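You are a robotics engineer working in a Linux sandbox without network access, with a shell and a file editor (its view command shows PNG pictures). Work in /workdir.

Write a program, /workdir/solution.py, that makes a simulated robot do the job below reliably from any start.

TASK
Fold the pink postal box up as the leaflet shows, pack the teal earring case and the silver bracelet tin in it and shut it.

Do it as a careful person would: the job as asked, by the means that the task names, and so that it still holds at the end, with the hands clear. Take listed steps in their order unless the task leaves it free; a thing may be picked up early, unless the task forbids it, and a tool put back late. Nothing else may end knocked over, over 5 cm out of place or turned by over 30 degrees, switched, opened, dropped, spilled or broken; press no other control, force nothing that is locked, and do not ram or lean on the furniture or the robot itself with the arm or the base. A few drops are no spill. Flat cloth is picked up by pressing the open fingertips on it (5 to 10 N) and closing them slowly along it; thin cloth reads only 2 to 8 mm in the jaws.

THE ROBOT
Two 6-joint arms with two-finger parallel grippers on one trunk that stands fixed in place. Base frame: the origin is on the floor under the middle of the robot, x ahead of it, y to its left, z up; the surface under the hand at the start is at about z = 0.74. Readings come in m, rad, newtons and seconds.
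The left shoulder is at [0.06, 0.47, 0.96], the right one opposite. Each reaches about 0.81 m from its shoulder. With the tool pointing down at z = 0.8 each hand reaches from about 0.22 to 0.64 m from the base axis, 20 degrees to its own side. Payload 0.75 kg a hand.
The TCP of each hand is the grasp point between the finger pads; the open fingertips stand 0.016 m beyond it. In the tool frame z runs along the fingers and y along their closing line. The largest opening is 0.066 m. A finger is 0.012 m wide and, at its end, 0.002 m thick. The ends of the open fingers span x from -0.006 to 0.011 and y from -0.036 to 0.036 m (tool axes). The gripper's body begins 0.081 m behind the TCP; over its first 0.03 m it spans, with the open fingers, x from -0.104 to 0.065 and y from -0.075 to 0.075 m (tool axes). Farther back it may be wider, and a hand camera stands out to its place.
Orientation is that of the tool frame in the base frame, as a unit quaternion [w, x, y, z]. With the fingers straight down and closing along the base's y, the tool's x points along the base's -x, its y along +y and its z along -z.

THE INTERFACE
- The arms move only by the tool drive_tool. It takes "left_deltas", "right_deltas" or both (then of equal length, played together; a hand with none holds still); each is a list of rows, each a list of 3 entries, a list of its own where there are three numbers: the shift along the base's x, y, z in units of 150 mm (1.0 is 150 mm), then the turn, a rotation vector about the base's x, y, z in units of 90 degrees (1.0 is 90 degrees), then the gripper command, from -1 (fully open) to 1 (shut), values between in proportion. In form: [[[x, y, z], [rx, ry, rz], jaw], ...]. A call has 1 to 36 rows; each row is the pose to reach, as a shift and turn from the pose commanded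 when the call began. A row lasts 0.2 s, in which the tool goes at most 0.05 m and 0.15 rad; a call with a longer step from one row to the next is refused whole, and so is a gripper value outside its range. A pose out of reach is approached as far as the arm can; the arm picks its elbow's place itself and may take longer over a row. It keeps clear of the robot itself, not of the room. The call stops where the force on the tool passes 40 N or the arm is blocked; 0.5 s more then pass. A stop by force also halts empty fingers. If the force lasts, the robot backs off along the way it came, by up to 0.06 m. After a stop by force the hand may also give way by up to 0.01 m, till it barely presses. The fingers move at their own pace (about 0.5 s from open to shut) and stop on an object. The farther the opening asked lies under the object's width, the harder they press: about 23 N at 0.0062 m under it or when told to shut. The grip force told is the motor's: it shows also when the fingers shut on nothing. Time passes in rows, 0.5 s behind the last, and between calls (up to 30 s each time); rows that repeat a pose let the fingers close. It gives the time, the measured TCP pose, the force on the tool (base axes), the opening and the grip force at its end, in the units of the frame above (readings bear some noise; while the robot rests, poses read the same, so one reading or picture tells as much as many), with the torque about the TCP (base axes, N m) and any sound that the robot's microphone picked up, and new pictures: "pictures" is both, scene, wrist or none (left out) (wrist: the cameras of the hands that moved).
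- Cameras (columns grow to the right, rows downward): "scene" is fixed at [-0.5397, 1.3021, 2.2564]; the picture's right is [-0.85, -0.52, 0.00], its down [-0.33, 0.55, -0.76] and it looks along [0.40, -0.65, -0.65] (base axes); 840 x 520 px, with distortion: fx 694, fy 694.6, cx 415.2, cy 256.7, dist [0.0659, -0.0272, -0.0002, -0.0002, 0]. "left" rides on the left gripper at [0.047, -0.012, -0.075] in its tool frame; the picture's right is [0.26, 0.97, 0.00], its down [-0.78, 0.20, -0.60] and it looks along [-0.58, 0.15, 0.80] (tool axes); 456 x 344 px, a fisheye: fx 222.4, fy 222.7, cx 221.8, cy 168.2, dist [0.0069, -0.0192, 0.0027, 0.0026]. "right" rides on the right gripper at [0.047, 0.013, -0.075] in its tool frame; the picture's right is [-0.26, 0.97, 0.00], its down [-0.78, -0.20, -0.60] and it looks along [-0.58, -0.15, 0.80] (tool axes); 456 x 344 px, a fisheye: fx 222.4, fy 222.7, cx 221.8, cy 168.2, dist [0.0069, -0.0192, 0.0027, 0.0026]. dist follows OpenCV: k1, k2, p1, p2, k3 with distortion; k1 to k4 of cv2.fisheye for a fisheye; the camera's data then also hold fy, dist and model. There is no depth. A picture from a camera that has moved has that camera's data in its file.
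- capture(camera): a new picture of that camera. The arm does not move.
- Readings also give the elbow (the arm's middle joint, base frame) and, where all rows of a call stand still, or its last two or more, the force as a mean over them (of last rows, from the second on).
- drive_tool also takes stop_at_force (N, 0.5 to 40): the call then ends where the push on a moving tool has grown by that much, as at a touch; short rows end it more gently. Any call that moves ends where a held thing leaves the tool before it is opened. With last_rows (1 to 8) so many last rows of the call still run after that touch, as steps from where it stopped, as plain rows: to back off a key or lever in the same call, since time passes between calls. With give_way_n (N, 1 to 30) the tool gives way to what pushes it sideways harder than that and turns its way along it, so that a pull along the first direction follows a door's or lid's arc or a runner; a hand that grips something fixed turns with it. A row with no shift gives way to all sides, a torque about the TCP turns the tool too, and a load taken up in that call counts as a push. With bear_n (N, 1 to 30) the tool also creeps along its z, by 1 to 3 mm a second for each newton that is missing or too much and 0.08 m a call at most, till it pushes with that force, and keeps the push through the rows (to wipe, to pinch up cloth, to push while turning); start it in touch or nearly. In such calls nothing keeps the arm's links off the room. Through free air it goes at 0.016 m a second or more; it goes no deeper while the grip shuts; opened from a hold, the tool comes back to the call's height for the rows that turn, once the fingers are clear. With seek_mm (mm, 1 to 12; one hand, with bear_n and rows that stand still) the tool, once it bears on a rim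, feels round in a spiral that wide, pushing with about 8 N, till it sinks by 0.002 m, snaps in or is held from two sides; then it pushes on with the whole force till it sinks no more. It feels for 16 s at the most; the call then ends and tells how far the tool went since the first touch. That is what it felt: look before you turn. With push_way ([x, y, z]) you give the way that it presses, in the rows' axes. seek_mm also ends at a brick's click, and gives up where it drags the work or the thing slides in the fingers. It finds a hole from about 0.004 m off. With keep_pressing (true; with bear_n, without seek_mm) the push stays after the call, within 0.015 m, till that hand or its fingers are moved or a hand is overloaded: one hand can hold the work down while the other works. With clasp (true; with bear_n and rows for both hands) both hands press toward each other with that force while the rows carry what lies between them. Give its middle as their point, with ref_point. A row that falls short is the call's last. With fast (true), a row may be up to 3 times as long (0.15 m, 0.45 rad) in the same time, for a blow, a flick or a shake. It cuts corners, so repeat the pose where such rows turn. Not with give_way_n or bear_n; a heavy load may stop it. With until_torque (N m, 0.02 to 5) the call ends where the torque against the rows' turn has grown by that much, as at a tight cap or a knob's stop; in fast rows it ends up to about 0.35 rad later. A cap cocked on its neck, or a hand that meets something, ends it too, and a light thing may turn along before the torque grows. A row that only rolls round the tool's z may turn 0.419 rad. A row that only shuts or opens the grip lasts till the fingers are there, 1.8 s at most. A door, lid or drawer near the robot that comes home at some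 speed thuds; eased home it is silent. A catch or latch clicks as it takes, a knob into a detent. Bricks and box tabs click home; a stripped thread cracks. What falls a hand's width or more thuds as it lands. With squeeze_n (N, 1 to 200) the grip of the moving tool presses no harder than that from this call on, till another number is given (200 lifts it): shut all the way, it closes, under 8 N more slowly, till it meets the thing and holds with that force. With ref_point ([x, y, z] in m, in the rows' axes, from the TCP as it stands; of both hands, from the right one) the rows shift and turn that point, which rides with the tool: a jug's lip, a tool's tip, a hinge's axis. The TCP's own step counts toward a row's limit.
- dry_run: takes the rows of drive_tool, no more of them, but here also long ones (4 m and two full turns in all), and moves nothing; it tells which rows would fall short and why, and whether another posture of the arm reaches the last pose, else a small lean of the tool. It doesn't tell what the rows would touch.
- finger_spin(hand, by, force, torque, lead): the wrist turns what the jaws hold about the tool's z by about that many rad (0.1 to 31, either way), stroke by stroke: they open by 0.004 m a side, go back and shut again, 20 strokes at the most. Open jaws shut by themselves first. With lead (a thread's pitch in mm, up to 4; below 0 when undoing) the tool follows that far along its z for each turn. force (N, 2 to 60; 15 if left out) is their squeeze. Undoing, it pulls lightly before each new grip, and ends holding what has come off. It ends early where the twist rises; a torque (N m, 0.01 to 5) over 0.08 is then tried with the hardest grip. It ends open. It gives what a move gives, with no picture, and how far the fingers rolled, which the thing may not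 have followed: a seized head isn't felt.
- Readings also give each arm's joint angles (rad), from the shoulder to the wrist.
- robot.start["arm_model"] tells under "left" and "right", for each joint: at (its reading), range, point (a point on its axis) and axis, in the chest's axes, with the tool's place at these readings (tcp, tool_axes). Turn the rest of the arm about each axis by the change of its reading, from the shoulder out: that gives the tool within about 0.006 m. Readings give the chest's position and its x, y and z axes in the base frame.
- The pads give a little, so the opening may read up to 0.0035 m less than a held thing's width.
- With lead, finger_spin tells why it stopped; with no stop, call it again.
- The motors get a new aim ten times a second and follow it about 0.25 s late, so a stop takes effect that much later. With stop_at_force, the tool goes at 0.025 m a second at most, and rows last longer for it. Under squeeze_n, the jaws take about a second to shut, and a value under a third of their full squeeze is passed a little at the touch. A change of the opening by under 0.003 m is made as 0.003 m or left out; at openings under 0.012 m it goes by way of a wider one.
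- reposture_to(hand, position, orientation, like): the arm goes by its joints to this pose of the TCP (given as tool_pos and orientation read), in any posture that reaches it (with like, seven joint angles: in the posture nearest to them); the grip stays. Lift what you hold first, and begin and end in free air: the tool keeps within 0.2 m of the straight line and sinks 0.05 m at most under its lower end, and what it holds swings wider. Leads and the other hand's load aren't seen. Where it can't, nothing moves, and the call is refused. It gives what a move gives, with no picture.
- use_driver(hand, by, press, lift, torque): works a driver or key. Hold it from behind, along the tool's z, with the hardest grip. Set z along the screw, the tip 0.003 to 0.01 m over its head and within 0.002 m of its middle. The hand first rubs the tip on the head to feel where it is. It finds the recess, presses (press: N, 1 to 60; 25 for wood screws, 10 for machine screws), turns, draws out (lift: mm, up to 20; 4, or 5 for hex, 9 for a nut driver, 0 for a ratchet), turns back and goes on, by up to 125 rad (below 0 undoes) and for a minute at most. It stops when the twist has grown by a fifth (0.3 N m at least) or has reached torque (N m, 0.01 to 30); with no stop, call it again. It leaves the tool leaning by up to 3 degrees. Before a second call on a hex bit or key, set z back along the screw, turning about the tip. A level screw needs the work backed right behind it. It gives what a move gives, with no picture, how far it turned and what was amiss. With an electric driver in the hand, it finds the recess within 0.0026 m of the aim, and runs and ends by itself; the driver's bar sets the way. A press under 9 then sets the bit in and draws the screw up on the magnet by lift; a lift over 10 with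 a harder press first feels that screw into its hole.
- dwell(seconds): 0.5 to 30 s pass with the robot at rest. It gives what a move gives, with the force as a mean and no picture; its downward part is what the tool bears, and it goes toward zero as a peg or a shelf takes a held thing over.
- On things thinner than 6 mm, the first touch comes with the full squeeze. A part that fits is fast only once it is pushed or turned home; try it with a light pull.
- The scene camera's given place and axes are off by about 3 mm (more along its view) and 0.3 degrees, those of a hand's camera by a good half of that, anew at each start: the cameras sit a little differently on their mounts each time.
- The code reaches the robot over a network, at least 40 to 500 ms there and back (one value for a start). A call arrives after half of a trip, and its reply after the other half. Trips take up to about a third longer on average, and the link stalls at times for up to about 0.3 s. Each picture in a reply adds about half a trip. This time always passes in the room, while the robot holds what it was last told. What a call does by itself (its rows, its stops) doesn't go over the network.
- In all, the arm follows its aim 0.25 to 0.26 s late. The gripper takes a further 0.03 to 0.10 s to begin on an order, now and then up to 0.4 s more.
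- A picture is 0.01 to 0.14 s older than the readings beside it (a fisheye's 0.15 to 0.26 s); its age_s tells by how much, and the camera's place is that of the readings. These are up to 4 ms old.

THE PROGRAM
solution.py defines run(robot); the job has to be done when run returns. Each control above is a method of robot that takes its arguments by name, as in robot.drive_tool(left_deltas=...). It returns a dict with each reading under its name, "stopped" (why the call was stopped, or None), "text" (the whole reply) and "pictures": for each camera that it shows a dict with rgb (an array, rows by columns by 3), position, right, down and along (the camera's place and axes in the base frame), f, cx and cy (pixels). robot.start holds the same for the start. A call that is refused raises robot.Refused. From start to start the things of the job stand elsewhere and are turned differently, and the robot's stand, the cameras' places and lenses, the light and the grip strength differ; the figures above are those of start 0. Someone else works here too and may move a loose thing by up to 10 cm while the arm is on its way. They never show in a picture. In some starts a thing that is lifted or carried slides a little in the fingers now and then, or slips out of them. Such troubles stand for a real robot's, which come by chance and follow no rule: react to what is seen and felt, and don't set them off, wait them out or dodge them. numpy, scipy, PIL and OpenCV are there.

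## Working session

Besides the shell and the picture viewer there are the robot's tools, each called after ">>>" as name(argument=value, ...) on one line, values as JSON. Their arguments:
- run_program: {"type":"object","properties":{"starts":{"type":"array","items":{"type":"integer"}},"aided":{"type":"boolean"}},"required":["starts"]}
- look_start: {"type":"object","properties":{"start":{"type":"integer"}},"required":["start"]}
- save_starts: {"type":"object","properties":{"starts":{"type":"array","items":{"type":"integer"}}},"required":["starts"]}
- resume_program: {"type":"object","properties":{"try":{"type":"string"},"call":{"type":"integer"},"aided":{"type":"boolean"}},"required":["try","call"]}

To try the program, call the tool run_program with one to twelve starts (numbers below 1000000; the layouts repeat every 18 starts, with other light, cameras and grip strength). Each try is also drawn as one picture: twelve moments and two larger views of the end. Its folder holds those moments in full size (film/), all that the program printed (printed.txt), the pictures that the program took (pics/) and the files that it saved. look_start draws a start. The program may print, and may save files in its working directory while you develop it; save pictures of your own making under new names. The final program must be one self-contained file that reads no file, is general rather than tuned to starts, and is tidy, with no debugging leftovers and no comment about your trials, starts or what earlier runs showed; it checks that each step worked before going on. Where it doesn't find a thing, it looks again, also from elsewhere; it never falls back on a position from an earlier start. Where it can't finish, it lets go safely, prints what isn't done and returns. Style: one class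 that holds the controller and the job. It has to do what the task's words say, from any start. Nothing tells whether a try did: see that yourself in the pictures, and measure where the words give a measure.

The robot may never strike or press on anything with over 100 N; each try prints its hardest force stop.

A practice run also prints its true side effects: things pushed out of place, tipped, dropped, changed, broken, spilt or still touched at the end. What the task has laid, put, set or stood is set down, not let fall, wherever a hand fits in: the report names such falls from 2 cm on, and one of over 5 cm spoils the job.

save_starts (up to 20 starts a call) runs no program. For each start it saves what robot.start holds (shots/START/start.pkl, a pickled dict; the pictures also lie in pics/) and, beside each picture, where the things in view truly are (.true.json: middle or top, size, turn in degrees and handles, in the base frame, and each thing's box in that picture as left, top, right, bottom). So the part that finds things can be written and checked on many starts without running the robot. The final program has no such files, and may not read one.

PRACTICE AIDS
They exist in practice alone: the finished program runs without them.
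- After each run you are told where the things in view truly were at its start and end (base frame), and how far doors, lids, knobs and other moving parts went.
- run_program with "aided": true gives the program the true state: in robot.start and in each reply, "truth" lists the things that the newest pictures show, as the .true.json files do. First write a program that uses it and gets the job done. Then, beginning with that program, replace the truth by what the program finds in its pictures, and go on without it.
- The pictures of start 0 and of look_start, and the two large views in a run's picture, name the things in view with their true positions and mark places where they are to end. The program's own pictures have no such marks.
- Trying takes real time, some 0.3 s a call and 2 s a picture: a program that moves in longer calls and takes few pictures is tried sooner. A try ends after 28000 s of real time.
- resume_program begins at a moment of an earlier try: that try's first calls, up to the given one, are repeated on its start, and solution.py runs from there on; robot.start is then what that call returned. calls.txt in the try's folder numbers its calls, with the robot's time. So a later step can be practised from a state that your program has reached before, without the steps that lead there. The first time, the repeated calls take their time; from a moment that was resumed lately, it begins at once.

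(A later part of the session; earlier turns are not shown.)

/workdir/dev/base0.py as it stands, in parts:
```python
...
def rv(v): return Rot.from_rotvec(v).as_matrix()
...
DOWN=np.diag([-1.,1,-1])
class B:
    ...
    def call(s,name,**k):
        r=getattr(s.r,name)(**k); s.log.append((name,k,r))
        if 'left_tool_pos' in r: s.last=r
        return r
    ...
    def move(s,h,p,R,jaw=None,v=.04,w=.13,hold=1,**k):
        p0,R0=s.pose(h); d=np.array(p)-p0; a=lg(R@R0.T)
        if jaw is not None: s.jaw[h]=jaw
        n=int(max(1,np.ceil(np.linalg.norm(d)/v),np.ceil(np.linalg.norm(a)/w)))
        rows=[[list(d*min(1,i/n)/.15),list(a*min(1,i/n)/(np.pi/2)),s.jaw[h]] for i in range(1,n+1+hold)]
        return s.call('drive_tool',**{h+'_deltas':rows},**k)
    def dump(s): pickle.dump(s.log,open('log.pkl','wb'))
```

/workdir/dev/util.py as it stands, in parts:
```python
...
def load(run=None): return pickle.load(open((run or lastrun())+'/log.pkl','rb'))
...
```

```bash
cd /workdir; cat > dev/kin.py <<'EOF'
from util import *
from scipy.optimize import least_squares
J6=[0,1,3,4,5,6]
def mkfk(AM):
    def fk(h,q6,jac=False):
        a=AM[h]; T=np.eye(4); ax=[]
        for i,j in enumerate(J6):
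            w=np.array(a['axis'][j]); w/=np.linalg.norm(w); R=Rot.from_rotvec(w*(q6[i]-a['at'][j])).as_matrix(); p=np.array(a['point'][j])
            ax.append((T[:3,:3]@w,T[:3,:3]@p+T[:3,3]))
            D=np.eye(4); D[:3,:3]=R; D[:3,3]=p-R@p; T=T@D
        E=np.eye(4); u,_,v=np.linalg.svd(np.array(a['tool_axes']).T); E[:3,:3]=u@v; E[:3,3]=a['tcp']; T=T@E
        J=np.array([np.r_[np.cross(w,T[:3,3]-p),w] for w,p in ax]).T
        T[2,3]+=.96
        return (T,J) if jac else T
    return fk
def tool(r,h):
    Tt=np.eye(4); q=r[h+'_orientation']; Tt[:3,:3]=Rot.from_quat(q[1:]+q[:1]).as_matrix(); Tt[:3,3]=r[h+'_tool_pos']; return Tt
def err(A,B): return np.r_[(A[:3,3]-B[:3,3]),(Rot.from_matrix(A[:3,:3]@B[:3,:3].T).as_rotvec())]
EOF
cat > dev/a3.py <<'EOF'
from kin import *
L=load('/workdir/runs/002_start3'); AM=L[0][2]['arm_model']; fk=mkfk(AM)
for h in ('left','right'):
    print(fk(h,np.zeros(6),True))
    C=tool(L[0][2],h); qp=np.array(L[0][2][h+'_joint angles'])[J6]
    for n,k,r in L[1:]:
        if n!='drive_tool' or h+'_deltas' not in k: continue
        d=k[h+'_deltas'][-1]; C[:3,3]+=np.array(d[0])*.15; C[:3,:3]=Rot.from_rotvec(np.array(d[1])*np.pi/2).as_matrix()@C[:3,:3]
        q=np.array(r[h+'_joint angles'])[J6]; T,J=fk(h,q,True); e=err(C,tool(r,h)); dq=np.linalg.solve(J,e)
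        tau=J.T@np.r_[r[h+'_contact_force'],r[h+'_torque']]
        print((e[:3]*1000).round(1),'dq',(dq*1000).round(0),'tau',tau.round(2),'mv',np.sign(q-qp).astype(int)); qp=q
EOF
cd dev; python3 a3.py
```

```text
(array([[ 1.    ,  0.0008, -0.0007,  0.1195],
       [-0.0008,  1.    ,  0.0001,  0.4701],
       [ 0.0007, -0.0001,  1.    ,  1.7598],
       [ 0.    ,  0.    ,  0.    ,  1.    ]]), array([[ 0.0001,  0.7998,  0.4998,  0.    ,  0.1998,  0.0001],
       [-0.0595,  0.0001,  0.    ,  0.0001,  0.    ,  0.0001],
       [ 0.    , -0.0595,  0.    ,  0.    ,  0.    , -0.    ],
       [ 0.    , -0.0001, -0.0001, -0.    , -0.    , -0.0001],
       [ 0.    ,  1.    ,  1.    ,  0.    ,  1.    , -0.    ],
       [-1.    ,  0.    ,  0.    , -1.    , -0.    , -1.    ]]))
[-0.8  0.6 -7.3] dq [  9.   2.  17. -21. -22.  -3.] tau [-0.19 -1.33 -1.5   0.21 -0.57  0.08] mv [-1 -1  1  1 -1 -1]
[-2.  -2.5 -4.8] dq [ 19.  10.   4. -61. -17.  68.] tau [-0.04 -0.83 -1.69 -0.07 -0.74 -0.05] mv [ 1 -1  1 -1 -1  1]
[ 1.6 -3.1 -3.4] dq [ 11.   3.   9. -29. -26.  13.] tau [-0.76  1.28  3.27  0.14  2.42  0.06] mv [ 1  1 -1 -1  1 -1]
[ 3.1 -0.6  1.1] dq [-1.  1. -6. -8. -4.  7.] tau [-0.3  -0.03 -2.62  0.04 -1.54 -0.15] mv [-1 -1  1  1 -1  1]
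[ 0.6 -5.4 -1.8] dq [ 13.  21. -26. -26.   7.  19.] tau [-0.99  1.16  3.26  0.3   2.4   0.06] mv [ 1  1 -1 -1  1 -1]
[ 3.1 -3.4 -2.4] dq [ 10.   5.  -7. -24. -21.   2.] tau [ 0.89  1.13  3.29 -0.16  2.46  0.05] mv [-1  1 -1  1 -1 -1]
[ 0.6 -1.6 -7.5] dq [  5.  31. -21. -11.  17.  21.] tau [-0.14 -1.61 -1.58 -0.51 -0.26 -0.03] mv [ 1 -1  1 -1 -1  1]
[ 3.2 -3.6 -2.3] dq [  6.  17. -25. -18.  -4.  -1.] tau [ 0.06  1.11  2.76 -0.08  2.43  0.09] mv [-1  1 -1  1  1 -1]
[ 0.9 -5.6 -4.4] dq [  0.  30. -43.   7.  16.   8.] tau [-0.9   0.54  2.62  0.3   1.96 -0.05] mv [ 1 -1  1 -1 -1  1]
[15.1 -6.1 -5.8] dq [  -39.  1674. -3347.    92.  1710.    -8.] tau [ 0.42 -2.36 -0.39  0.17  1.46  0.09] mv [-1  1 -1  1  1 -1]
[16.1 -7.  11. ] dq [ -26.  106. -224.   34.  167.  -70.] tau [-0.77 -0.41 -3.19  0.16 -2.83  0.07] mv [-1 -1  1  1 -1 -1]
[14.8 -5.8  1.9] dq [ -75.   -8.  -26.  109.  -68. -201.] tau [ 0.73 -0.01 -2.11 -0.31 -1.35 -0.03] mv [ 1 -1  1 -1 -1  1]
[14.4 -5.5  0.6] dq [ -74.   23.  -69.  235.   -9. -343.] tau [ 0.82  0.79 -1.7  -0.05 -1.12  0.04] mv [-1 -1  1  1 -1 -1]
[18.6 -7.9 -0.7] dq [ -11.   89. -147.  -24.  120.  -64.] tau [0.07 0.85 3.07 0.25 1.79 0.1 ] mv [-1  1 -1  1  1 -1]
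[14.3 -2.3 -3. ] dq [ -59.   73.  -72.   67.   42. -127.] tau [ 0.19 -0.23 -2.42 -0.03 -1.53 -0.06] mv [-1 -1  1  1  1  1]
[13.9 -3.  -6.4] dq [-26.  93. -65.  39.  34. -93.] tau [ 0.19 -0.15 -2.19  0.14 -1.22  0.04] mv [-1 -1  1  1 -1 -1]
(array([[ 1.    , -0.001 , -0.0007,  0.1196],
       [ 0.001 ,  1.    ,  0.    , -0.47  ],
       [ 0.0007, -0.    ,  1.    ,  1.7597],
       [ 0.    ,  0.    ,  0.    ,  1.    ]]), array([[-0.    ,  0.7997,  0.4997, -0.    ,  0.1997, -0.    ],
       [ 0.0596,  0.0001,  0.    , -0.    ,  0.    , -0.0001],
       [ 0.    , -0.0596, -0.    ,  0.    ,  0.0001,  0.    ],
       [ 0.    , -0.0001, -0.0001,  0.0001, -0.0001,  0.0002],
       [ 0.    ,  1.    ,  1.    ,  0.    ,  1.    ,  0.0001],
       [ 1.    ,  0.    , -0.    ,  1.    , -0.    ,  1.    ]]))
[-1.5 -1.8  0.4] dq [-4. -5.  3. -2.  4. -6.] tau [ 0.31 -0.29 -2.34  0.29 -1.2   0.1 ] mv [-1 -1  1  1 -1 -1]
[2.3 6.9 4.2] dq [  5.   7. -23.   0.   3.  -0.] tau [-0.42  0.23  2.58 -0.1   1.56 -0.  ] mv [ 1  1 -1  1 -1  1]
[-3.4  1.6 -3. ] dq [ 14.   6.   4. -92.   0.  95.] tau [-0.09 -1.36 -1.52 -0.09 -0.4  -0.01] mv [ 1  1  1 -1 -1 -1]
[-1.6  7.7  3. ] dq [  5.   5. -25.  43.   3. -29.] tau [-1.15 -0.65  1.61 -0.    1.08 -0.13] mv [ 1  1 -1 -1  1  1]
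[ 2.  -0.2  5.9] dq [  2. -12.  -1. -39.   5.  42.] tau [ 0.67  1.   -1.6   0.11 -1.08  0.06] mv [-1 -1  1  1 -1 -1]
[-1.7  6.3  3.3] dq [  1.   2. -18.  16.  -3.  -1.] tau [-0.86  0.74  2.87  0.14  2.09 -0.08] mv [ 1  1 -1 -1  1  1]
[2.3 3.7 4.7] dq [  4.   5. -28. -10.  12.   1.] tau [ 1.46  1.08  3.49 -0.12  2.71  0.11] mv [-1  1 -1  1  1 -1]
[ 3.5  1.8 13.1] dq [ -2. -20. -12.  -5.  13.   8.] tau [-0.5   0.29 -2.89  0.13 -2.03 -0.11] mv [-1 -1  1 -1 -1  1]
[-0.   4.3  4.6] dq [  9.   5. -22. -16.   6.   5.] tau [-0.65  1.9   3.87  0.37  2.95  0.12] mv [ 1  1 -1 -1  1 -1]
[ 1.7  1.6 13.8] dq [  1. -24.  -1.  -8.   1.  20.] tau [ 0.78 -0.24 -2.79 -0.12 -2.03 -0.17] mv [-1 -1  1  1 -1  1]
[6.  5.  8.1] dq [  -2.  155. -337.   -4.  163.   -6.] tau [-0.09  0.3   1.15 -0.07  1.75  0.13] mv [-1  1 -1  1  1 -1]
[2.3 6.5 3.2] dq [ -6.  12. -40.  17.   7. -14.] tau [-1.26  0.51  2.73  0.43  2.09 -0.09] mv [ 1 -1  1 -1 -1  1]
[54.9 30.2 17.8] dq [ -181.  3788. -7733.  -114.  3736. -1561.] tau [-0.7   0.35  1.08 -0.12  1.77  0.1 ] mv [-1  1 -1  1  1 -1]
[78.1 17.4 16.3] dq [  -113.  10936. -21987.     28.  11622.   -415.] tau [-0.12 -0.42  0.4  -0.08  1.13  0.11] mv [-1 -1 -1  1  1 -1]
[78.4 17.4 15.2] dq [ -285.   172.  -626.  1389.  1033. -1870.] tau [ 0.6   0.46 -1.92  0.07 -0.8   0.01] mv [-1 -1  1  1 -1  1]
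[79.5 16.2 13.8] dq [-293.  541. -638.  327.  571. -627.] tau [ 0.31  1.16  1.65  0.19  0.29 -0.1 ] mv [-1 -1 -1 -1  1  1]
```

```bash
cd /workdir; cat > dev/e2.py <<'EOF'
def run(robot):
    b=B(robot)
    try:
        b.move('right',[.33,-.42,1.0],DOWN)
        h='left'
        R=rv([0,0,-.9])@rv([0,-.5,0])@DOWN
        b.move(h,[.37,.06,.82],R); b.call('dwell',seconds=2)
        def step(d,n=1,a=(0,0,0),**k):
            return b.call('drive_tool',left_deltas=[[list(np.array(d)*i/n/.15),list(np.array(a)*i/n/(np.pi/2)),-1] for i in range(1,n+1)],**k)
        for ax in range(3):
            e=np.eye(3)[ax]
            for s,m in ((1,6),(-1,12),(1,6)):
                for i in range(m): step(e*s*.003)
            b.call('dwell',seconds=3)
        for ax in range(3):
            e=np.eye(3)[ax]
            for s in (1,-1,-1,1):
                step(e*s*.03,3); b.call('dwell',seconds=1)
        for i in range(20): step([0,0,-.005])
        b.call('dwell',seconds=2)
        step([0,0,.06],3)
        r=step([0,0,-.08],8,stop_at_force=6); print(r['text'])
        b.call('dwell',seconds=1)
        step([0,0,0]); step([0,0,.03],2)
        r=step([0,0,0],10,bear_n=5,keep_pressing=True); print(r['text'])
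        b.call('dwell',seconds=1)
        step([0,0,0]); step([0,0,.03],2)
    finally: b.dump()
EOF
cat dev/base0.py dev/e2.py > solution.py
cat > dev/a4.py <<'EOF'
from kin import *
L=load(); AM=L[0][2]['arm_model']; fk=mkfk(AM)
h='left'
C=tool(L[0][2],h); P0=None
for n,k,r in L[1:]:
    d=None
    if h+'_deltas' in k:
        d=k[h+'_deltas'][-1]; C[:3,3]+=np.array(d[0])*.15; C[:3,:3]=Rot.from_rotvec(np.array(d[1])*np.pi/2).as_matrix()@C[:3,:3]
    q=np.array(r[h+'_joint angles'])[J6]; T,J=fk(h,q,True); e=err(C,tool(r,h)); dq=np.linalg.solve(J,e)
    f=lambda v,w=4,p=0:' '.join(f'{x:{w}.{p}f}' for x in v)
    print(n[:2],f(np.array(d[0])*150,3) if d else ' '*11,'|',f(tool(r,h)[:3,3]*1000-[370,60,740],5,1),'|e',f(e[:3]*1000,4,1),'|dq',f(dq*1000,3),'|F',f(r[h+'_contact_force'],3), r['stopped'] or '')
EOF
```

```text
(no output)
```

>>> run_program(starts=[3])

```text
start 3: the program ran to its end; ended at 152 s after 132 calls; force stops 1, the hardest at 40 N; side effects: none; picture: runs/003_start3/film.png
truly, at the start (base frame, m): pink postal box middle [0.387, 0.05, 0.741], turned 160.0 degrees; teal earring case middle [0.391, -0.354, 0.757], turned 170.0 degrees; pink postal box inside top [0.387, 0.048, 0.743], turned 160.0 degrees; silver bracelet tin middle [0.366, -0.441, 0.757], turned 164.0 degrees; pink postal box back wall middle [0.356, -0.035, 0.741], turned to -0.0 degrees (shut 90.0, open 0.0); grey order pad middle [0.378, -0.398, 0.744], turned 164.0 degrees; pink postal box right side middle [0.279, 0.09, 0.741], turned to -0.0 degrees (shut 90.0, open 0.0); pink postal box right back ear middle [0.248, 0.008, 0.741], turned to 0.0 degrees (shut 90.0, open 0.0); pink postal box front wall middle [0.419, 0.135, 0.741], turned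 to -0.0 degrees (shut 90.0, open 0.0); pink postal box left side middle [0.496, 0.01, 0.741], turned to -0.0 degrees (shut 90.0, open 0.0); pink postal box lid flap middle [0.298, -0.191, 0.741], turned to -0.0 degrees (shut 90.0, open 0.0); pink postal box lid middle [0.326, -0.115, 0.741], turned to -0.0 degrees (shut 90.0, open 0.0); pink postal box right front ear middle [0.309, 0.172, 0.741], turned to -0.0 degrees (shut 90.0, open 0.0); pink postal box left back ear middle [0.465, -0.072, 0.741], turned to 0.0 degrees (shut 90.0, open 0.0); pink postal box wall top middle [0.43, 0.165, 0.741], turned to -0.0 degrees (shut 90.0, open 0.0); pink postal box left lid wing middle [0.421, -0.154, 0.741], turned to 0.0 degrees (shut 90.0, open 0.0)
truly, at the end (base frame, m): pink postal box middle [0.4, 0.034, 0.742], turned 159.0 degrees; teal earring case middle [0.391, -0.354, 0.757], turned 170.0 degrees; pink postal box inside top [0.4, 0.032, 0.743], turned 159.0 degrees; silver bracelet tin middle [0.366, -0.441, 0.757], turned 164.0 degrees; pink postal box front wall middle [0.433, 0.119, 0.742], turned to 0.1 degrees (shut 90.0, open 0.0); pink postal box back wall middle [0.368, -0.051, 0.741], turned to -0.0 degrees (shut 90.0, open 0.0); pink postal box right side middle [0.292, 0.075, 0.742], turned to 0.2 degrees (shut 90.0, open 0.0); pink postal box wall top middle [0.444, 0.149, 0.742], turned to -0.0 degrees (shut 90.0, open 0.0); pink postal box left side middle [0.508, -0.007, 0.742], turned to 0.2 degrees (shut 90.0, open 0.0); pink postal box right front ear middle [0.324, 0.157, 0.742], turned to 0.0 degrees (shut 90.0, open 0.0); pink postal box right back ear middle [0.261, -0.007, 0.742], turned to 0.0 degrees (shut 90.0, open 0.0); pink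 postal box inner wall middle [0.456, 0.179, 0.742], turned to -0.0 degrees (shut 90.0, open 0.0); pink postal box left front ear middle [0.539, 0.075, 0.742], turned to 0.0 degrees (shut 90.0, open 0.0); pink postal box left back ear middle [0.477, -0.089, 0.742], turned to 0.0 degrees (shut 90.0, open 0.0); pink postal box lid middle [0.337, -0.131, 0.742], turned to 0.0 degrees (shut 90.0, open 0.0); pink postal box right lid wing middle [0.24, -0.097, 0.742], turned to 0.1 degrees (shut 90.0, open 0.0)
truly, parts that move: pink postal box back wall turns from 90 (shut) to 0 (open) degrees: -0 at the start, -0 to -0 on the way, -0 at the end; pink postal box right side turns from 90 (shut) to 0 (open) degrees: -0 at the start, -0 to 0.2 on the way, 0.2 at the end; pink postal box right back ear turns from 90 (shut) to 0 (open) degrees: 0 at the start, 0 to 0 on the way, 0 at the end; pink postal box front wall turns from 90 (shut) to 0 (open) degrees: -0 at the start, -0 to 0.1 on the way, 0.1 at the end; pink postal box left side turns from 90 (shut) to 0 (open) degrees: -0 at the start, -0 to 0.2 on the way, 0.2 at the end; pink postal box lid flap turns from 90 (shut) to 0 (open) degrees: -0 at the start, -0 to -0 on the way, -0 at the end; pink postal box lid turns from 90 (shut) to 0 (open) degrees: -0 at the start, -0 to -0 on the way, 0 at the end; pink postal box right front ear turns from 90 (shut) to 0 (open) degrees: -0 at the start, -0 to -0 on the way, 0 at the end
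t: 142.0
left_tool_pos: [0.3784, 0.0487, 0.7659]
left_orientation: [0.253, 0.425, 0.859, -0.133]
left_contact_force: [0.5, -0.1, -0.2]
left_torque: [0.02, -0.2, -0.06]
left_grip_width: 0.0659
left_gripper_force: 0.0
left_joint angles: [0.918, 0.644, 0.0, 1.808, 0.131, 0.112, -0.126]
left_elbow: [0.198, 0.289, 1.1641]
right_tool_pos: [0.3299, -0.4196, 0.9997]
right_orientation: [0.002, 0.001, 1.0, 0.002]
right_contact_force: [0.3, 0.3, 0.3]
right_torque: [-0.03, 0.04, -0.02]
right_grip_width: 0.0659
right_gripper_force: 0.2
right_joint angles: [0.183, -0.258, 0.0, 2.051, 0.002, 1.346, 0.183]
right_elbow: [0.041, -0.4728, 1.2651]
left joints allow a turn about the tool's z of: [2.967, -3.142]
chest position: [-0.0001, -0.0001, 0.96]
chest axes: [[1.0, 0.0, 0.0], [0.0, 1.0, 0.0], [0.0, 0.0, 1.0]]
stops so far: 1, the hardest at 40 N
stopped in row 8 (left hand): the force on the tool changed by as much as was asked; the commanded pose now lies on the row's line, as far along as the tool got
t: 148.3
left_tool_pos: [0.3832, 0.0423, 0.7796]
left_orientation: [0.247, 0.421, 0.863, -0.132]
left_contact_force: [-4.0, 6.7, 3.3]
left_mean force: [-2.87, 3.66, 1.38]
left_still pressing with: 5
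left_torque: [0.07, 0.07, 0.0]
left_grip_width: 0.0659
left_gripper_force: 0.1
left_joint angles: [0.918, 0.628, 0.0, 1.765, 0.082, 0.182, -0.068]
left_elbow: [0.1959, 0.292, 1.1682]
right_tool_pos: [0.3299, -0.4196, 0.9997]
right_orientation: [0.002, 0.001, 1.0, 0.002]
right_contact_force: [0.0, -0.2, 0.2]
right_mean force: [0.27, 0.02, -0.12]
right_torque: [0.0, 0.02, -0.02]
right_grip_width: 0.0659
right_gripper_force: 0.0
right_joint angles: [0.183, -0.258, 0.0, 2.051, 0.002, 1.346, 0.183]
right_elbow: [0.041, -0.4728, 1.2651]
left joints allow a turn about the tool's z of: [2.967, -3.142]
chest position: [-0.0001, -0.0001, 0.96]
chest axes: [[1.0, 0.0, 0.0], [0.0, 1.0, 0.0], [0.0, 0.0, 1.0]]
stops so far: 1, the hardest at 40 N
```

```bash
cd /workdir/dev; python3 a4.py; grep -v -e right -e chest $(ls -d ../runs/* | tail -1)/printed.txt
```

```text
dr             | -18.2 -37.2 248.3 |e  0.0  0.2  0.0 |dq  -0  -1   2  -0  -1  -0 |F   2  -2   1 
dr  18  37 -168 |  -1.8  -0.5  88.6 |e  1.8  0.7 -8.6 |dq   7  20   2 -72 -22  78 |F   1  -2   3 
dw             |  -2.1  -0.3  87.9 |e  2.1  0.5 -7.9 |dq   6  19  -0 -72 -20  77 |F   0  -2   2 
dr   3   0   0 |  -1.3   0.8  86.3 |e  4.3 -0.6 -6.3 |dq   4  20  -7 -67 -19  70 |F  -4   2   2 
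dr   3   0   0 |   0.1   2.8  84.1 |e  5.9 -2.6 -4.1 |dq   4  20 -16 -69 -15  73 |F  -5   4   2 
dr   3   0   0 |   1.8   3.5  83.5 |e  7.2 -3.3 -3.5 |dq   3  22 -21 -69 -14  72 |F  -6   6   3 
dr   3   0   0 |   5.3   3.3  83.8 |e  6.7 -3.1 -3.8 |dq   3  21 -19 -68 -16  72 |F  -6   6   2 
dr   3   0   0 |   8.6   4.1  83.4 |e  6.4 -3.9 -3.4 |dq   5  22 -21 -69 -14  75 |F  -6   5   0 
dr   3   0   0 |  11.5   3.8  82.7 |e  6.5 -3.6 -2.7 |dq   5  20 -20 -68 -13  73 |F  -6   4   3 
dr  -3  -0  -0 |  11.9   3.9  82.7 |e  3.1 -3.7 -2.7 |dq  10  14 -10 -69 -19  79 |F   0   1   1 
dr  -3  -0  -0 |  12.6   4.0  82.6 |e -0.6 -3.8 -2.6 |dq  15   9  -2 -64 -19  75 |F   2  -2   0 
dr  -3  -0  -0 |   9.7   4.5  80.5 |e -0.7 -4.3 -0.5 |dq  17   5  -2 -71 -19  82 |F   5  -5  -1 
dr  -3  -0  -0 |   5.5   5.3  77.6 |e  0.5 -5.1  2.4 |dq  16   0  -4 -73 -18  82 |F   5  -6  -3 
dr  -3  -0  -0 |   2.4   6.4  76.1 |e  0.6 -6.2  3.9 |dq  17  -1  -6 -75 -17  88 |F   6  -7  -3 
dr  -3  -0  -0 |   0.0   6.0  75.5 |e  0.0 -5.8  4.5 |dq  17  -4  -3 -70 -17  81 |F   6  -6  -4 
dr  -3  -0  -0 |  -3.5   5.6  76.5 |e  0.5 -5.4  3.5 |dq  15  -2  -3 -69 -19  79 |F   7  -6  -4 
dr  -3  -0  -0 |  -6.3   6.1  76.1 |e  0.3 -5.9  3.9 |dq  16  -2  -4 -72 -17  83 |F   6  -7  -4 
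dr  -3  -0  -0 |  -8.8   6.3  76.4 |e -0.2 -6.1  3.6 |dq  18  -2  -4 -75 -18  87 |F   7  -6  -4 
dr  -3  -0  -0 | -12.1   5.7  76.9 |e  0.1 -5.5  3.1 |dq  16  -1  -2 -75 -20  86 |F   5  -7  -4 
dr  -3  -0  -0 | -15.0   6.3  76.0 |e  0.0 -6.1  4.0 |dq  18  -2  -5 -78 -16  90 |F   6  -6  -4 
dr  -3  -0  -0 | -18.0   5.9  76.4 |e  0.0 -5.7  3.6 |dq  17  -2  -3 -79 -17  91 |F   6  -6  -3 
dr   3   0   0 | -18.5   6.0  76.3 |e  3.5 -5.8  3.7 |dq  11   3 -12 -77 -14  81 |F   0  -1  -3 
dr   3   0   0 | -18.9   5.6  76.2 |e  6.9 -5.4  3.8 |dq   5   6 -18 -75 -13  80 |F  -2   1  -3 
dr   3   0   0 | -16.6   4.7  78.4 |e  7.6 -4.5  1.6 |dq   3  12 -22 -75  -8  80 |F  -4   4  -1 
dr   3   0   0 | -13.5   4.1  80.7 |e  7.5 -3.9 -0.7 |dq   2  16 -20 -68 -13  71 |F  -4   4   0 
dr   3   0   0 |  -9.9   3.4  83.2 |e  6.9 -3.2 -3.2 |dq   3  20 -18 -76 -16  78 |F  -5   6   1 
dr   3   0   0 |  -6.0   3.3  84.2 |e  6.0 -3.1 -4.2 |dq   4  21 -16 -68 -18  73 |F  -6   5   2 
dw             |  -5.4   3.1  84.3 |e  5.4 -2.9 -4.3 |dq   5  21 -16 -71 -15  74 |F  -5   5   2 
dr   0   3   0 |  -4.7   3.1  84.5 |e  4.7  0.1 -4.5 |dq   2  14  -3 -67 -22  70 |F  -0  -1   1 
dr   0   3   0 |  -3.8   6.5  82.3 |e  3.8 -0.3 -2.3 |dq   5   9  -1 -74 -20  79 |F   2  -5   0 
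dr   0   3   0 |  -4.9  10.3  79.3 |e  4.9 -1.1  0.7 |dq   4   4  -3 -75 -20  79 |F   4  -7  -2 
dr   0   3   0 |  -5.1  13.9  77.3 |e  5.1 -1.7  2.7 |dq   4  -1  -1 -68 -23  72 |F   4  -7  -3 
dr   0   3   0 |  -5.6  15.7  76.5 |e  5.6 -0.5  3.5 |dq   2  -4   0 -74 -20  78 |F   4  -7  -4 
dr   0   3   0 |  -5.2  19.5  76.6 |e  5.2 -1.3  3.4 |dq   3  -3  -1 -68 -22  71 |F   5  -7  -4 
dr  -0  -3  -0 |  -4.9  19.8  77.1 |e  4.9 -4.6  2.9 |dq   9   4 -13 -77 -15  88 |F  -0   0  -2 
dr  -0  -3  -0 |  -3.8  19.7  78.0 |e  3.8 -7.5  2.0 |dq  14  10 -19 -75 -16  86 |F  -2   3  -2 
dr  -0  -3  -0 |  -2.9  17.1  80.0 |e  2.9 -7.9  0.0 |dq  16  15 -20 -80 -16  84 |F  -4   3  -1 
dr  -0  -3  -0 |  -1.9  13.6  82.9 |e  1.9 -7.4 -2.9 |dq  18  21 -20 -88 -13  96 |F  -4   7   2 
dr  -0  -3  -0 |  -0.9  10.5  83.1 |e  0.9 -7.3 -3.1 |dq  20  19 -17 -89 -15  98 |F  -3   6   1 
dr  -0  -3  -0 |  -1.5   7.3  82.7 |e  1.5 -7.1 -2.7 |dq  18  20 -20 -85 -10  92 |F  -4   7   1 
dr  -0  -3  -0 |  -1.3   3.3  82.8 |e  1.3 -6.1 -2.8 |dq  17  18 -16 -82 -12  88 |F  -5   7   2 
dr  -0  -3  -0 |  -1.6   1.3  83.5 |e  1.6 -7.1 -3.5 |dq  17  22 -21 -82 -11  89 |F  -5   7   0 
dr  -0  -3  -0 |  -1.7  -1.8  83.6 |e  1.7 -7.0 -3.6 |dq  17  21 -19 -83 -14  89 |F  -4   7   2 
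dr  -0  -3  -0 |  -1.8  -4.0  83.1 |e  1.8 -7.8 -3.1 |dq  18  22 -23 -82 -10  88 |F  -4   7   2 
dr  -0  -3  -0 |  -2.1  -7.1  83.5 |e  2.1 -7.7 -3.5 |dq  17  23 -24 -81 -11  88 |F  -4   6   2 
dr  -0  -3  -0 |  -0.8  -9.9  83.6 |e  0.8 -7.9 -3.6 |dq  20  22 -21 -84 -12  92 |F  -3   7   1 
dr   0   3   0 |  -1.9 -10.5  83.2 |e  1.9 -4.3 -3.2 |dq  13  16 -11 -75 -16  77 |F  -1   1   2 
dr   0   3   0 |  -2.4 -10.6  82.8 |e  2.4 -1.2 -2.8 |dq   8  10  -3 -74 -15  75 |F   3  -5  -0 
dr   0   3   0 |  -4.5  -8.2  79.8 |e  4.5 -0.6  0.2 |dq   4   4  -2 -74 -16  75 |F   3  -6  -2 
dr   0   3   0 |  -4.9  -3.8  76.2 |e  4.9 -2.0  3.8 |dq   6  -2  -4 -79 -15  80 |F   3  -7  -4 
dr   0   3   0 |  -5.3  -1.3  75.5 |e  5.3 -1.5  4.5 |dq   5  -5  -2 -82 -17  85 |F   4  -8  -4 
dr   0   3   0 |  -4.8   1.3  75.2 |e  4.8 -1.1  4.8 |dq   5  -7   0 -82 -18  83 |F   4  -7  -3 
dw             |  -4.9   1.9  75.9 |e  4.9 -1.7  4.1 |dq   5  -4  -3 -78 -15  78 |F   3  -6  -4 
dr   0   0   3 |  -5.2   2.2  77.3 |e  5.2 -2.0  5.7 |dq   5  -7  -3 -74 -15  72 |F   2  -5  -5 
dr   0   0   3 |  -5.8   2.9  78.6 |e  5.8 -2.7  7.4 |dq   5  -9  -7 -77 -12  77 |F   1  -4  -5 
dr   0   0   3 |  -5.5   3.3  82.1 |e  5.5 -3.1  6.9 |dq   6  -7  -7 -76 -13  77 |F   2  -4  -4 
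dr   0   0   3 |  -5.5   3.5  85.1 |e  5.5 -3.3  6.9 |dq   7  -7  -8 -77 -12  79 |F   2  -4  -5 
dr   0   0   3 |  -5.5   3.9  88.0 |e  5.5 -3.7  7.0 |dq   8  -6  -8 -79 -14  84 |F   2  -3  -5 
dr   0   0   3 |  -6.2   4.8  89.9 |e  6.2 -4.6  8.1 |dq   7  -7 -10 -73 -17  79 |F   0  -1  -4 
dr  -0  -0  -3 |  -5.6   4.1  90.5 |e  5.6 -3.9  4.5 |dq   7  -0  -9 -71 -19  77 |F   1  -3  -2 
dr  -0  -0  -3 |  -4.7   3.5  91.1 |e  4.7 -3.3  0.9 |dq   8   7  -9 -75 -18  81 |F   0  -0  -1 
dr  -0  -0  -3 |  -3.7   2.5  91.8 |e  3.7 -2.3 -2.8 |dq   8  13  -6 -75 -21  82 |F   0  -1  -1 
dr  -0  -0  -3 |  -2.9   1.3  92.4 |e  2.9 -1.1 -6.4 |dq   8  19  -5 -75 -19  80 |F   1  -2   2 
dr  -0  -0  -3 |  -2.5   0.4  91.2 |e  2.5 -0.2 -8.2 |dq   8  22  -5 -79 -16  80 |F   0  -2   2 
dr  -0  -0  -3 |  -2.2   0.1  88.0 |e  2.2  0.1 -8.0 |dq   8  20  -3 -81 -17  83 |F  -1  -1   3 
dr  -0  -0  -3 |  -2.2   0.0  85.7 |e  2.2  0.2 -8.7 |dq   8  22  -4 -89 -17  90 |F   0  -2   3 
dr  -0  -0  -3 |  -2.1   0.3  82.6 |e  2.1 -0.1 -8.6 |dq   8  22  -4 -85 -18  87 |F  -0  -1   3 
dr  -0  -0  -3 |  -1.9   0.1  79.6 |e  1.9  0.1 -8.6 |dq   8  22  -3 -87 -18  89 |F   0  -2   3 
dr  -0  -0  -3 |  -1.9   0.2  75.8 |e  1.9 -0.0 -7.8 |dq   8  20  -3 -83 -17  85 |F  -0  -1   4 
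dr  -0  -0  -3 |  -1.8   0.0  73.9 |e  1.8  0.2 -8.9 |dq   9  23  -5 -95 -15  97 |F  -0   0   3 
dr  -0  -0  -3 |  -2.0   0.6  70.8 |e  2.0 -0.4 -8.8 |dq   9  24  -6 -94 -17  96 |F  -0  -1   3 
dr   0   0   3 |  -2.2   0.9  70.5 |e  2.2 -0.7 -5.5 |dq   9  17  -7 -98 -11 100 |F   0  -1   1 
dr   0   0   3 |  -3.3   2.3  69.7 |e  3.3 -2.1 -1.7 |dq   9  10  -8 -89 -14  92 |F  -1   1   0 
dr   0   0   3 |  -4.0   3.0  69.2 |e  4.0 -2.8  1.8 |dq   9   3  -8 -91 -13  97 |F   1  -1  -2 
dr   0   0   3 |  -4.9   4.5  68.4 |e  4.9 -4.3  5.6 |dq   9  -3 -10 -87 -12  94 |F   3  -2  -5 
dr   0   0   3 |  -5.1   4.7  71.1 |e  5.1 -4.5  5.9 |dq   9  -3 -10 -82 -15  89 |F   2  -3  -5 
dr   0   0   3 |  -5.1   4.7  73.7 |e  5.1 -4.5  6.3 |dq   9  -4 -10 -81 -14  87 |F   2  -4  -5 
dw             |  -4.9   4.6  74.5 |e  4.9 -4.4  5.5 |dq   9  -2 -11 -84 -12  91 |F   2  -2  -5 
dr  30   0   0 |  23.6   3.4  83.1 |e  6.4 -3.2 -3.1 |dq   6  19 -19 -73 -16  73 |F  -6   4   1 
dw             |  24.5   3.2  83.0 |e  5.5 -3.0 -3.0 |dq   7  17 -15 -74 -17  75 |F  -6   5   1 
dr -30  -0  -0 |  -0.9   4.8  75.1 |e  0.9 -4.6  4.9 |dq  15  -6  -1 -80 -17  89 |F   6  -6  -4 
dw             |  -1.1   5.1  75.0 |e  1.1 -4.9  5.0 |dq  16  -5  -5 -83 -12  90 |F   6  -6  -4 
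dr -30  -0  -0 | -29.8   5.9  77.5 |e -0.2 -5.7  2.5 |dq  19   1  -5 -98 -15 108 |F   6  -6  -3 
dw             | -30.0   6.2  77.6 |e -0.0 -6.0  2.4 |dq  18   2  -5 -91 -16 102 |F   6  -5  -4 
dr  30   0   0 |  -6.7   4.3  84.3 |e  6.7 -4.1 -4.3 |dq   5  25 -23 -77 -13  77 |F  -5   5   2 
dw             |  -6.4   4.1  84.5 |e  6.4 -3.9 -4.5 |dq   5  24 -21 -77 -15  78 |F  -5   5   1 
dr   0  30   0 |  -5.5  30.8  76.2 |e  5.5 -0.6  3.8 |dq   4  -4  -1 -87 -19  87 |F   4  -7  -3 
dw             |  -5.7  31.1  76.1 |e  5.7 -0.9  3.9 |dq   4  -4  -3 -88 -18  89 |F   4  -6  -3 
dr  -0 -30  -0 |  -2.5   7.2  83.5 |e  2.5 -7.0 -3.5 |dq  16  23 -22 -81 -11  87 |F  -4   6   2 
dw             |  -2.3   6.7  83.7 |e  2.3 -6.5 -3.7 |dq  16  22 -20 -83 -12  91 |F  -4   5   2 
dr  -0 -30  -0 |  -2.3 -22.4  82.7 |e  2.3 -7.4 -2.7 |dq  16  22 -25 -76  -7  81 |F  -3   7   2 
dw             |  -2.1 -22.8  82.8 |e  2.1 -7.0 -2.8 |dq  16  21 -23 -77  -8  84 |F  -3   6   2 
dr   0  30   0 |  -4.8   2.2  75.1 |e  4.8 -2.0  4.9 |dq   6  -6  -2 -77 -18  78 |F   5  -6  -3 
dw             |  -5.0   2.9  75.3 |e  5.0 -2.7  4.7 |dq   6  -4  -5 -78 -17  80 |F   4  -7  -4 
dr   0   0  30 |  -7.3   5.8 100.2 |e  7.3 -5.6  9.8 |dq   6  -7 -17 -68 -10  72 |F  -1   1  -5 
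dw             |  -7.0   5.9 100.6 |e  7.0 -5.7  9.4 |dq   7  -6 -17 -68 -12  73 |F  -0   0  -5 
dr  -0  -0 -30 |  -2.7   0.0  88.4 |e  2.7  0.2 -8.4 |dq   7  22  -4 -81 -17  83 |F   0  -1   2 
dw             |  -2.7   0.2  87.9 |e  2.7 -0.0 -7.9 |dq   7  21  -5 -80 -15  81 |F   0  -2   3 
dr  -0  -0 -30 |  -2.9   0.9  59.0 |e  2.9 -0.7 -9.0 |dq   7  26 -10 -94 -17  96 |F  -0  -2   2 
dw             |  -3.0   1.2  58.5 |e  3.0 -1.0 -8.5 |dq   7  26 -11 -95 -15  98 |F   0  -1   3 
dr   0   0  30 |  -7.1   5.9  73.9 |e  7.1 -5.7  6.1 |dq   8   1 -20 -88  -9  96 |F   2  -3  -4 
dw             |  -7.0   5.9  74.3 |e  7.0 -5.7  5.7 |dq   8   2 -20 -88 -10  97 |F   2  -3  -4 
dr   0   0  -5 |  -5.5   4.7  75.1 |e  5.5 -4.5 -0.1 |dq   9  13 -17 -90 -14  97 |F   1  -2  -1 
dr   0   0  -5 |  -4.2   3.2  75.9 |e  4.2 -3.0 -5.9 |dq   9  24 -15 -89 -15  95 |F  -1   0   2 
dr   0   0  -5 |  -3.8   2.3  72.0 |e  3.8 -2.1 -7.0 |dq   7  24 -13 -86 -17  90 |F  -1   0   3 
dr   0   0  -5 |  -3.6   2.4  66.7 |e  3.6 -2.2 -6.7 |dq   9  23 -12 -98 -17  99 |F  -2   1   4 
dr   0   0  -5 |  -2.8   1.4  63.4 |e  2.8 -1.2 -8.4 |dq   8  25 -11 -93 -15  96 |F   1  -1   3 
dr   0   0  -5 |  -3.1   2.1  57.7 |e  3.1 -1.9 -7.7 |dq   8  25 -13 -98 -14  98 |F  -2   1   3 
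dr   0   0  -5 |  -2.8   1.7  53.2 |e  2.8 -1.5 -8.2 |dq   9  26 -12 -105 -16 109 |F  -1   1   2 
dr   0   0  -5 |  -2.7   1.7  47.4 |e  2.7 -1.5 -7.4 |dq   9  24 -12 -111 -14 115 |F  -1  -0   2 
dr   0   0  -5 |  -3.3   2.4  41.9 |e  3.3 -2.2 -6.9 |dq   8  24 -14 -107 -15 108 |F  -2   1   3 
dr   0   0  -5 |  -3.1   2.3  36.2 |e  3.1 -2.1 -6.2 |dq   9  22 -13 -128 -15 129 |F  -2   1   3 
dr   0   0  -5 |  -3.7   3.0  30.0 |e  3.7 -2.8 -5.0 |dq   9  21 -15 -128 -14 130 |F  -3   3   2 
dr   0   0  -5 |  -3.8   2.9  25.8 |e  3.8 -2.7 -5.8 |dq   8  23 -17 -129 -13 131 |F  -2   2   4 
dr   0   0  -5 |  -2.6   1.5  25.4 |e  2.6 -1.3 -10.4 |dq   8  32 -18 -136 -10 138 |F  -4   5   9 
dr   0   0  -5 |  -1.4   0.2  25.2 |e  1.4 -0.0 -15.2 |dq   9  42 -18 -147 -11 151 |F  -6   7  15 
dr   0   0  -5 |   0.0  -1.5  25.0 |e  0.0  1.7 -20.0 |dq   8  50 -18 -157  -8 163 |F  -8   9  20 
dr   0   0  -5 |   1.6  -3.4  25.0 |e -1.6  3.6 -25.0 |dq   9  58 -15 -166 -11 173 |F  -8  11  24 
dr   0   0  -5 |   3.4  -5.5  24.9 |e -3.4  5.7 -29.9 |dq  10  66 -13 -195  -9 204 |F -10  12  27 
dr   0   0  -5 |   5.0  -7.8  24.9 |e -5.0  8.0 -34.9 |dq   9  73  -9 -193  -9 203 |F -11  13  31 
dr   0   0  -5 |   6.8  -9.5  24.7 |e -6.8  9.7 -39.7 |dq  10  81  -7 -217 -11 229 |F -13  13  35 
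dr   0   0  -5 |   8.5 -11.2  25.6 |e -8.5 11.4 -45.6 |dq  10  91  -4 -223 -14 234 |F  -2   2   7 stopped in row 1 (left hand): the force on the tool passed its limit at 40 N (the readings are from after the stop); the commanded pose is now the measured one
dw             |   8.6 -11.2  25.9 |e -8.6 11.4 -45.9 |dq  11  91  -5 -236 -14 245 |F  -1  -1   2 
dr   0   0  60 |   6.0  -8.0  73.9 |e -6.0  8.2 -33.9 |dq  10  61  11 -109 -18 118 |F   2  -2  -4 
dr   0   0 -80 |   8.4 -11.3  25.9 |e -8.4 11.5 -65.9 |dq  10 142 -13 -195 -54 214 |F   0  -0  -0 stopped in row 8 (left hand): the force on the tool changed by as much as was asked; the commanded pose now lies on the row's line, as far along as the tool got
dw             |   8.3 -11.2  26.0 |e -8.3 11.4 -66.0 |dq  11 142 -11 -197 -57 215 |F   2   0  -0 
dr   0   0   0 |   8.3 -11.2  26.0 |e -8.3 11.4 -66.0 |dq  11 142 -11 -194 -57 212 |F   1  -0   0 
dr   0   0  30 |   6.6  -9.3  46.9 |e -6.6  9.5 -56.9 |dq  10 118   6 -129 -68 138 |F   3  -3  -4 
dr   0   0   0 |  13.2 -17.7  39.6 |e -13.2 17.9 -49.6 |dq  10  77  45 -131 -57 137 |F  -4   7   3 
dw             |  16.0 -21.0  32.4 |e -16.0 21.2 -42.4 |dq  10  51  65 -140 -50 146 |F  -5   5   3 
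dr   0   0   0 |  17.4 -22.8  30.2 |e -17.4 23.0 -40.2 |dq  11  41  73 -147 -46 154 |F  -5   6   3 
dr   0   0  30 |  16.2 -21.3  47.8 |e -16.2 21.5 -27.8 |dq  10  10  85 -106 -43 114 |F   2  -2  -5 
t: 142.0
left_tool_pos: [0.3784, 0.0487, 0.7659]
left_orientation: [0.253, 0.425, 0.859, -0.133]
left_contact_force: [0.5, -0.1, -0.2]
left_torque: [0.02, -0.2, -0.06]
left_grip_width: 0.0659
left_gripper_force: 0.0
left_joint angles: [0.918, 0.644, 0.0, 1.808, 0.131, 0.112, -0.126]
left_elbow: [0.198, 0.289, 1.1641]
left joints allow a turn about the tool's z of: [2.967, -3.142]
stops so far: 1, the hardest at 40 N
stopped in row 8 (left hand): the force on the tool changed by as much as was asked; the commanded pose now lies on the row's line, as far along as the tool got
t: 148.3
left_tool_pos: [0.3832, 0.0423, 0.7796]
left_orientation: [0.247, 0.421, 0.863, -0.132]
left_contact_force: [-4.0, 6.7, 3.3]
left_mean force: [-2.87, 3.66, 1.38]
left_still pressing with: 5
left_torque: [0.07, 0.07, 0.0]
left_grip_width: 0.0659
left_gripper_force: 0.1
left_joint angles: [0.918, 0.628, 0.0, 1.765, 0.082, 0.182, -0.068]
left_elbow: [0.1959, 0.292, 1.1682]
left joints allow a turn about the tool's z of: [2.967, -3.142]
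stops so far: 1, the hardest at 40 N
```

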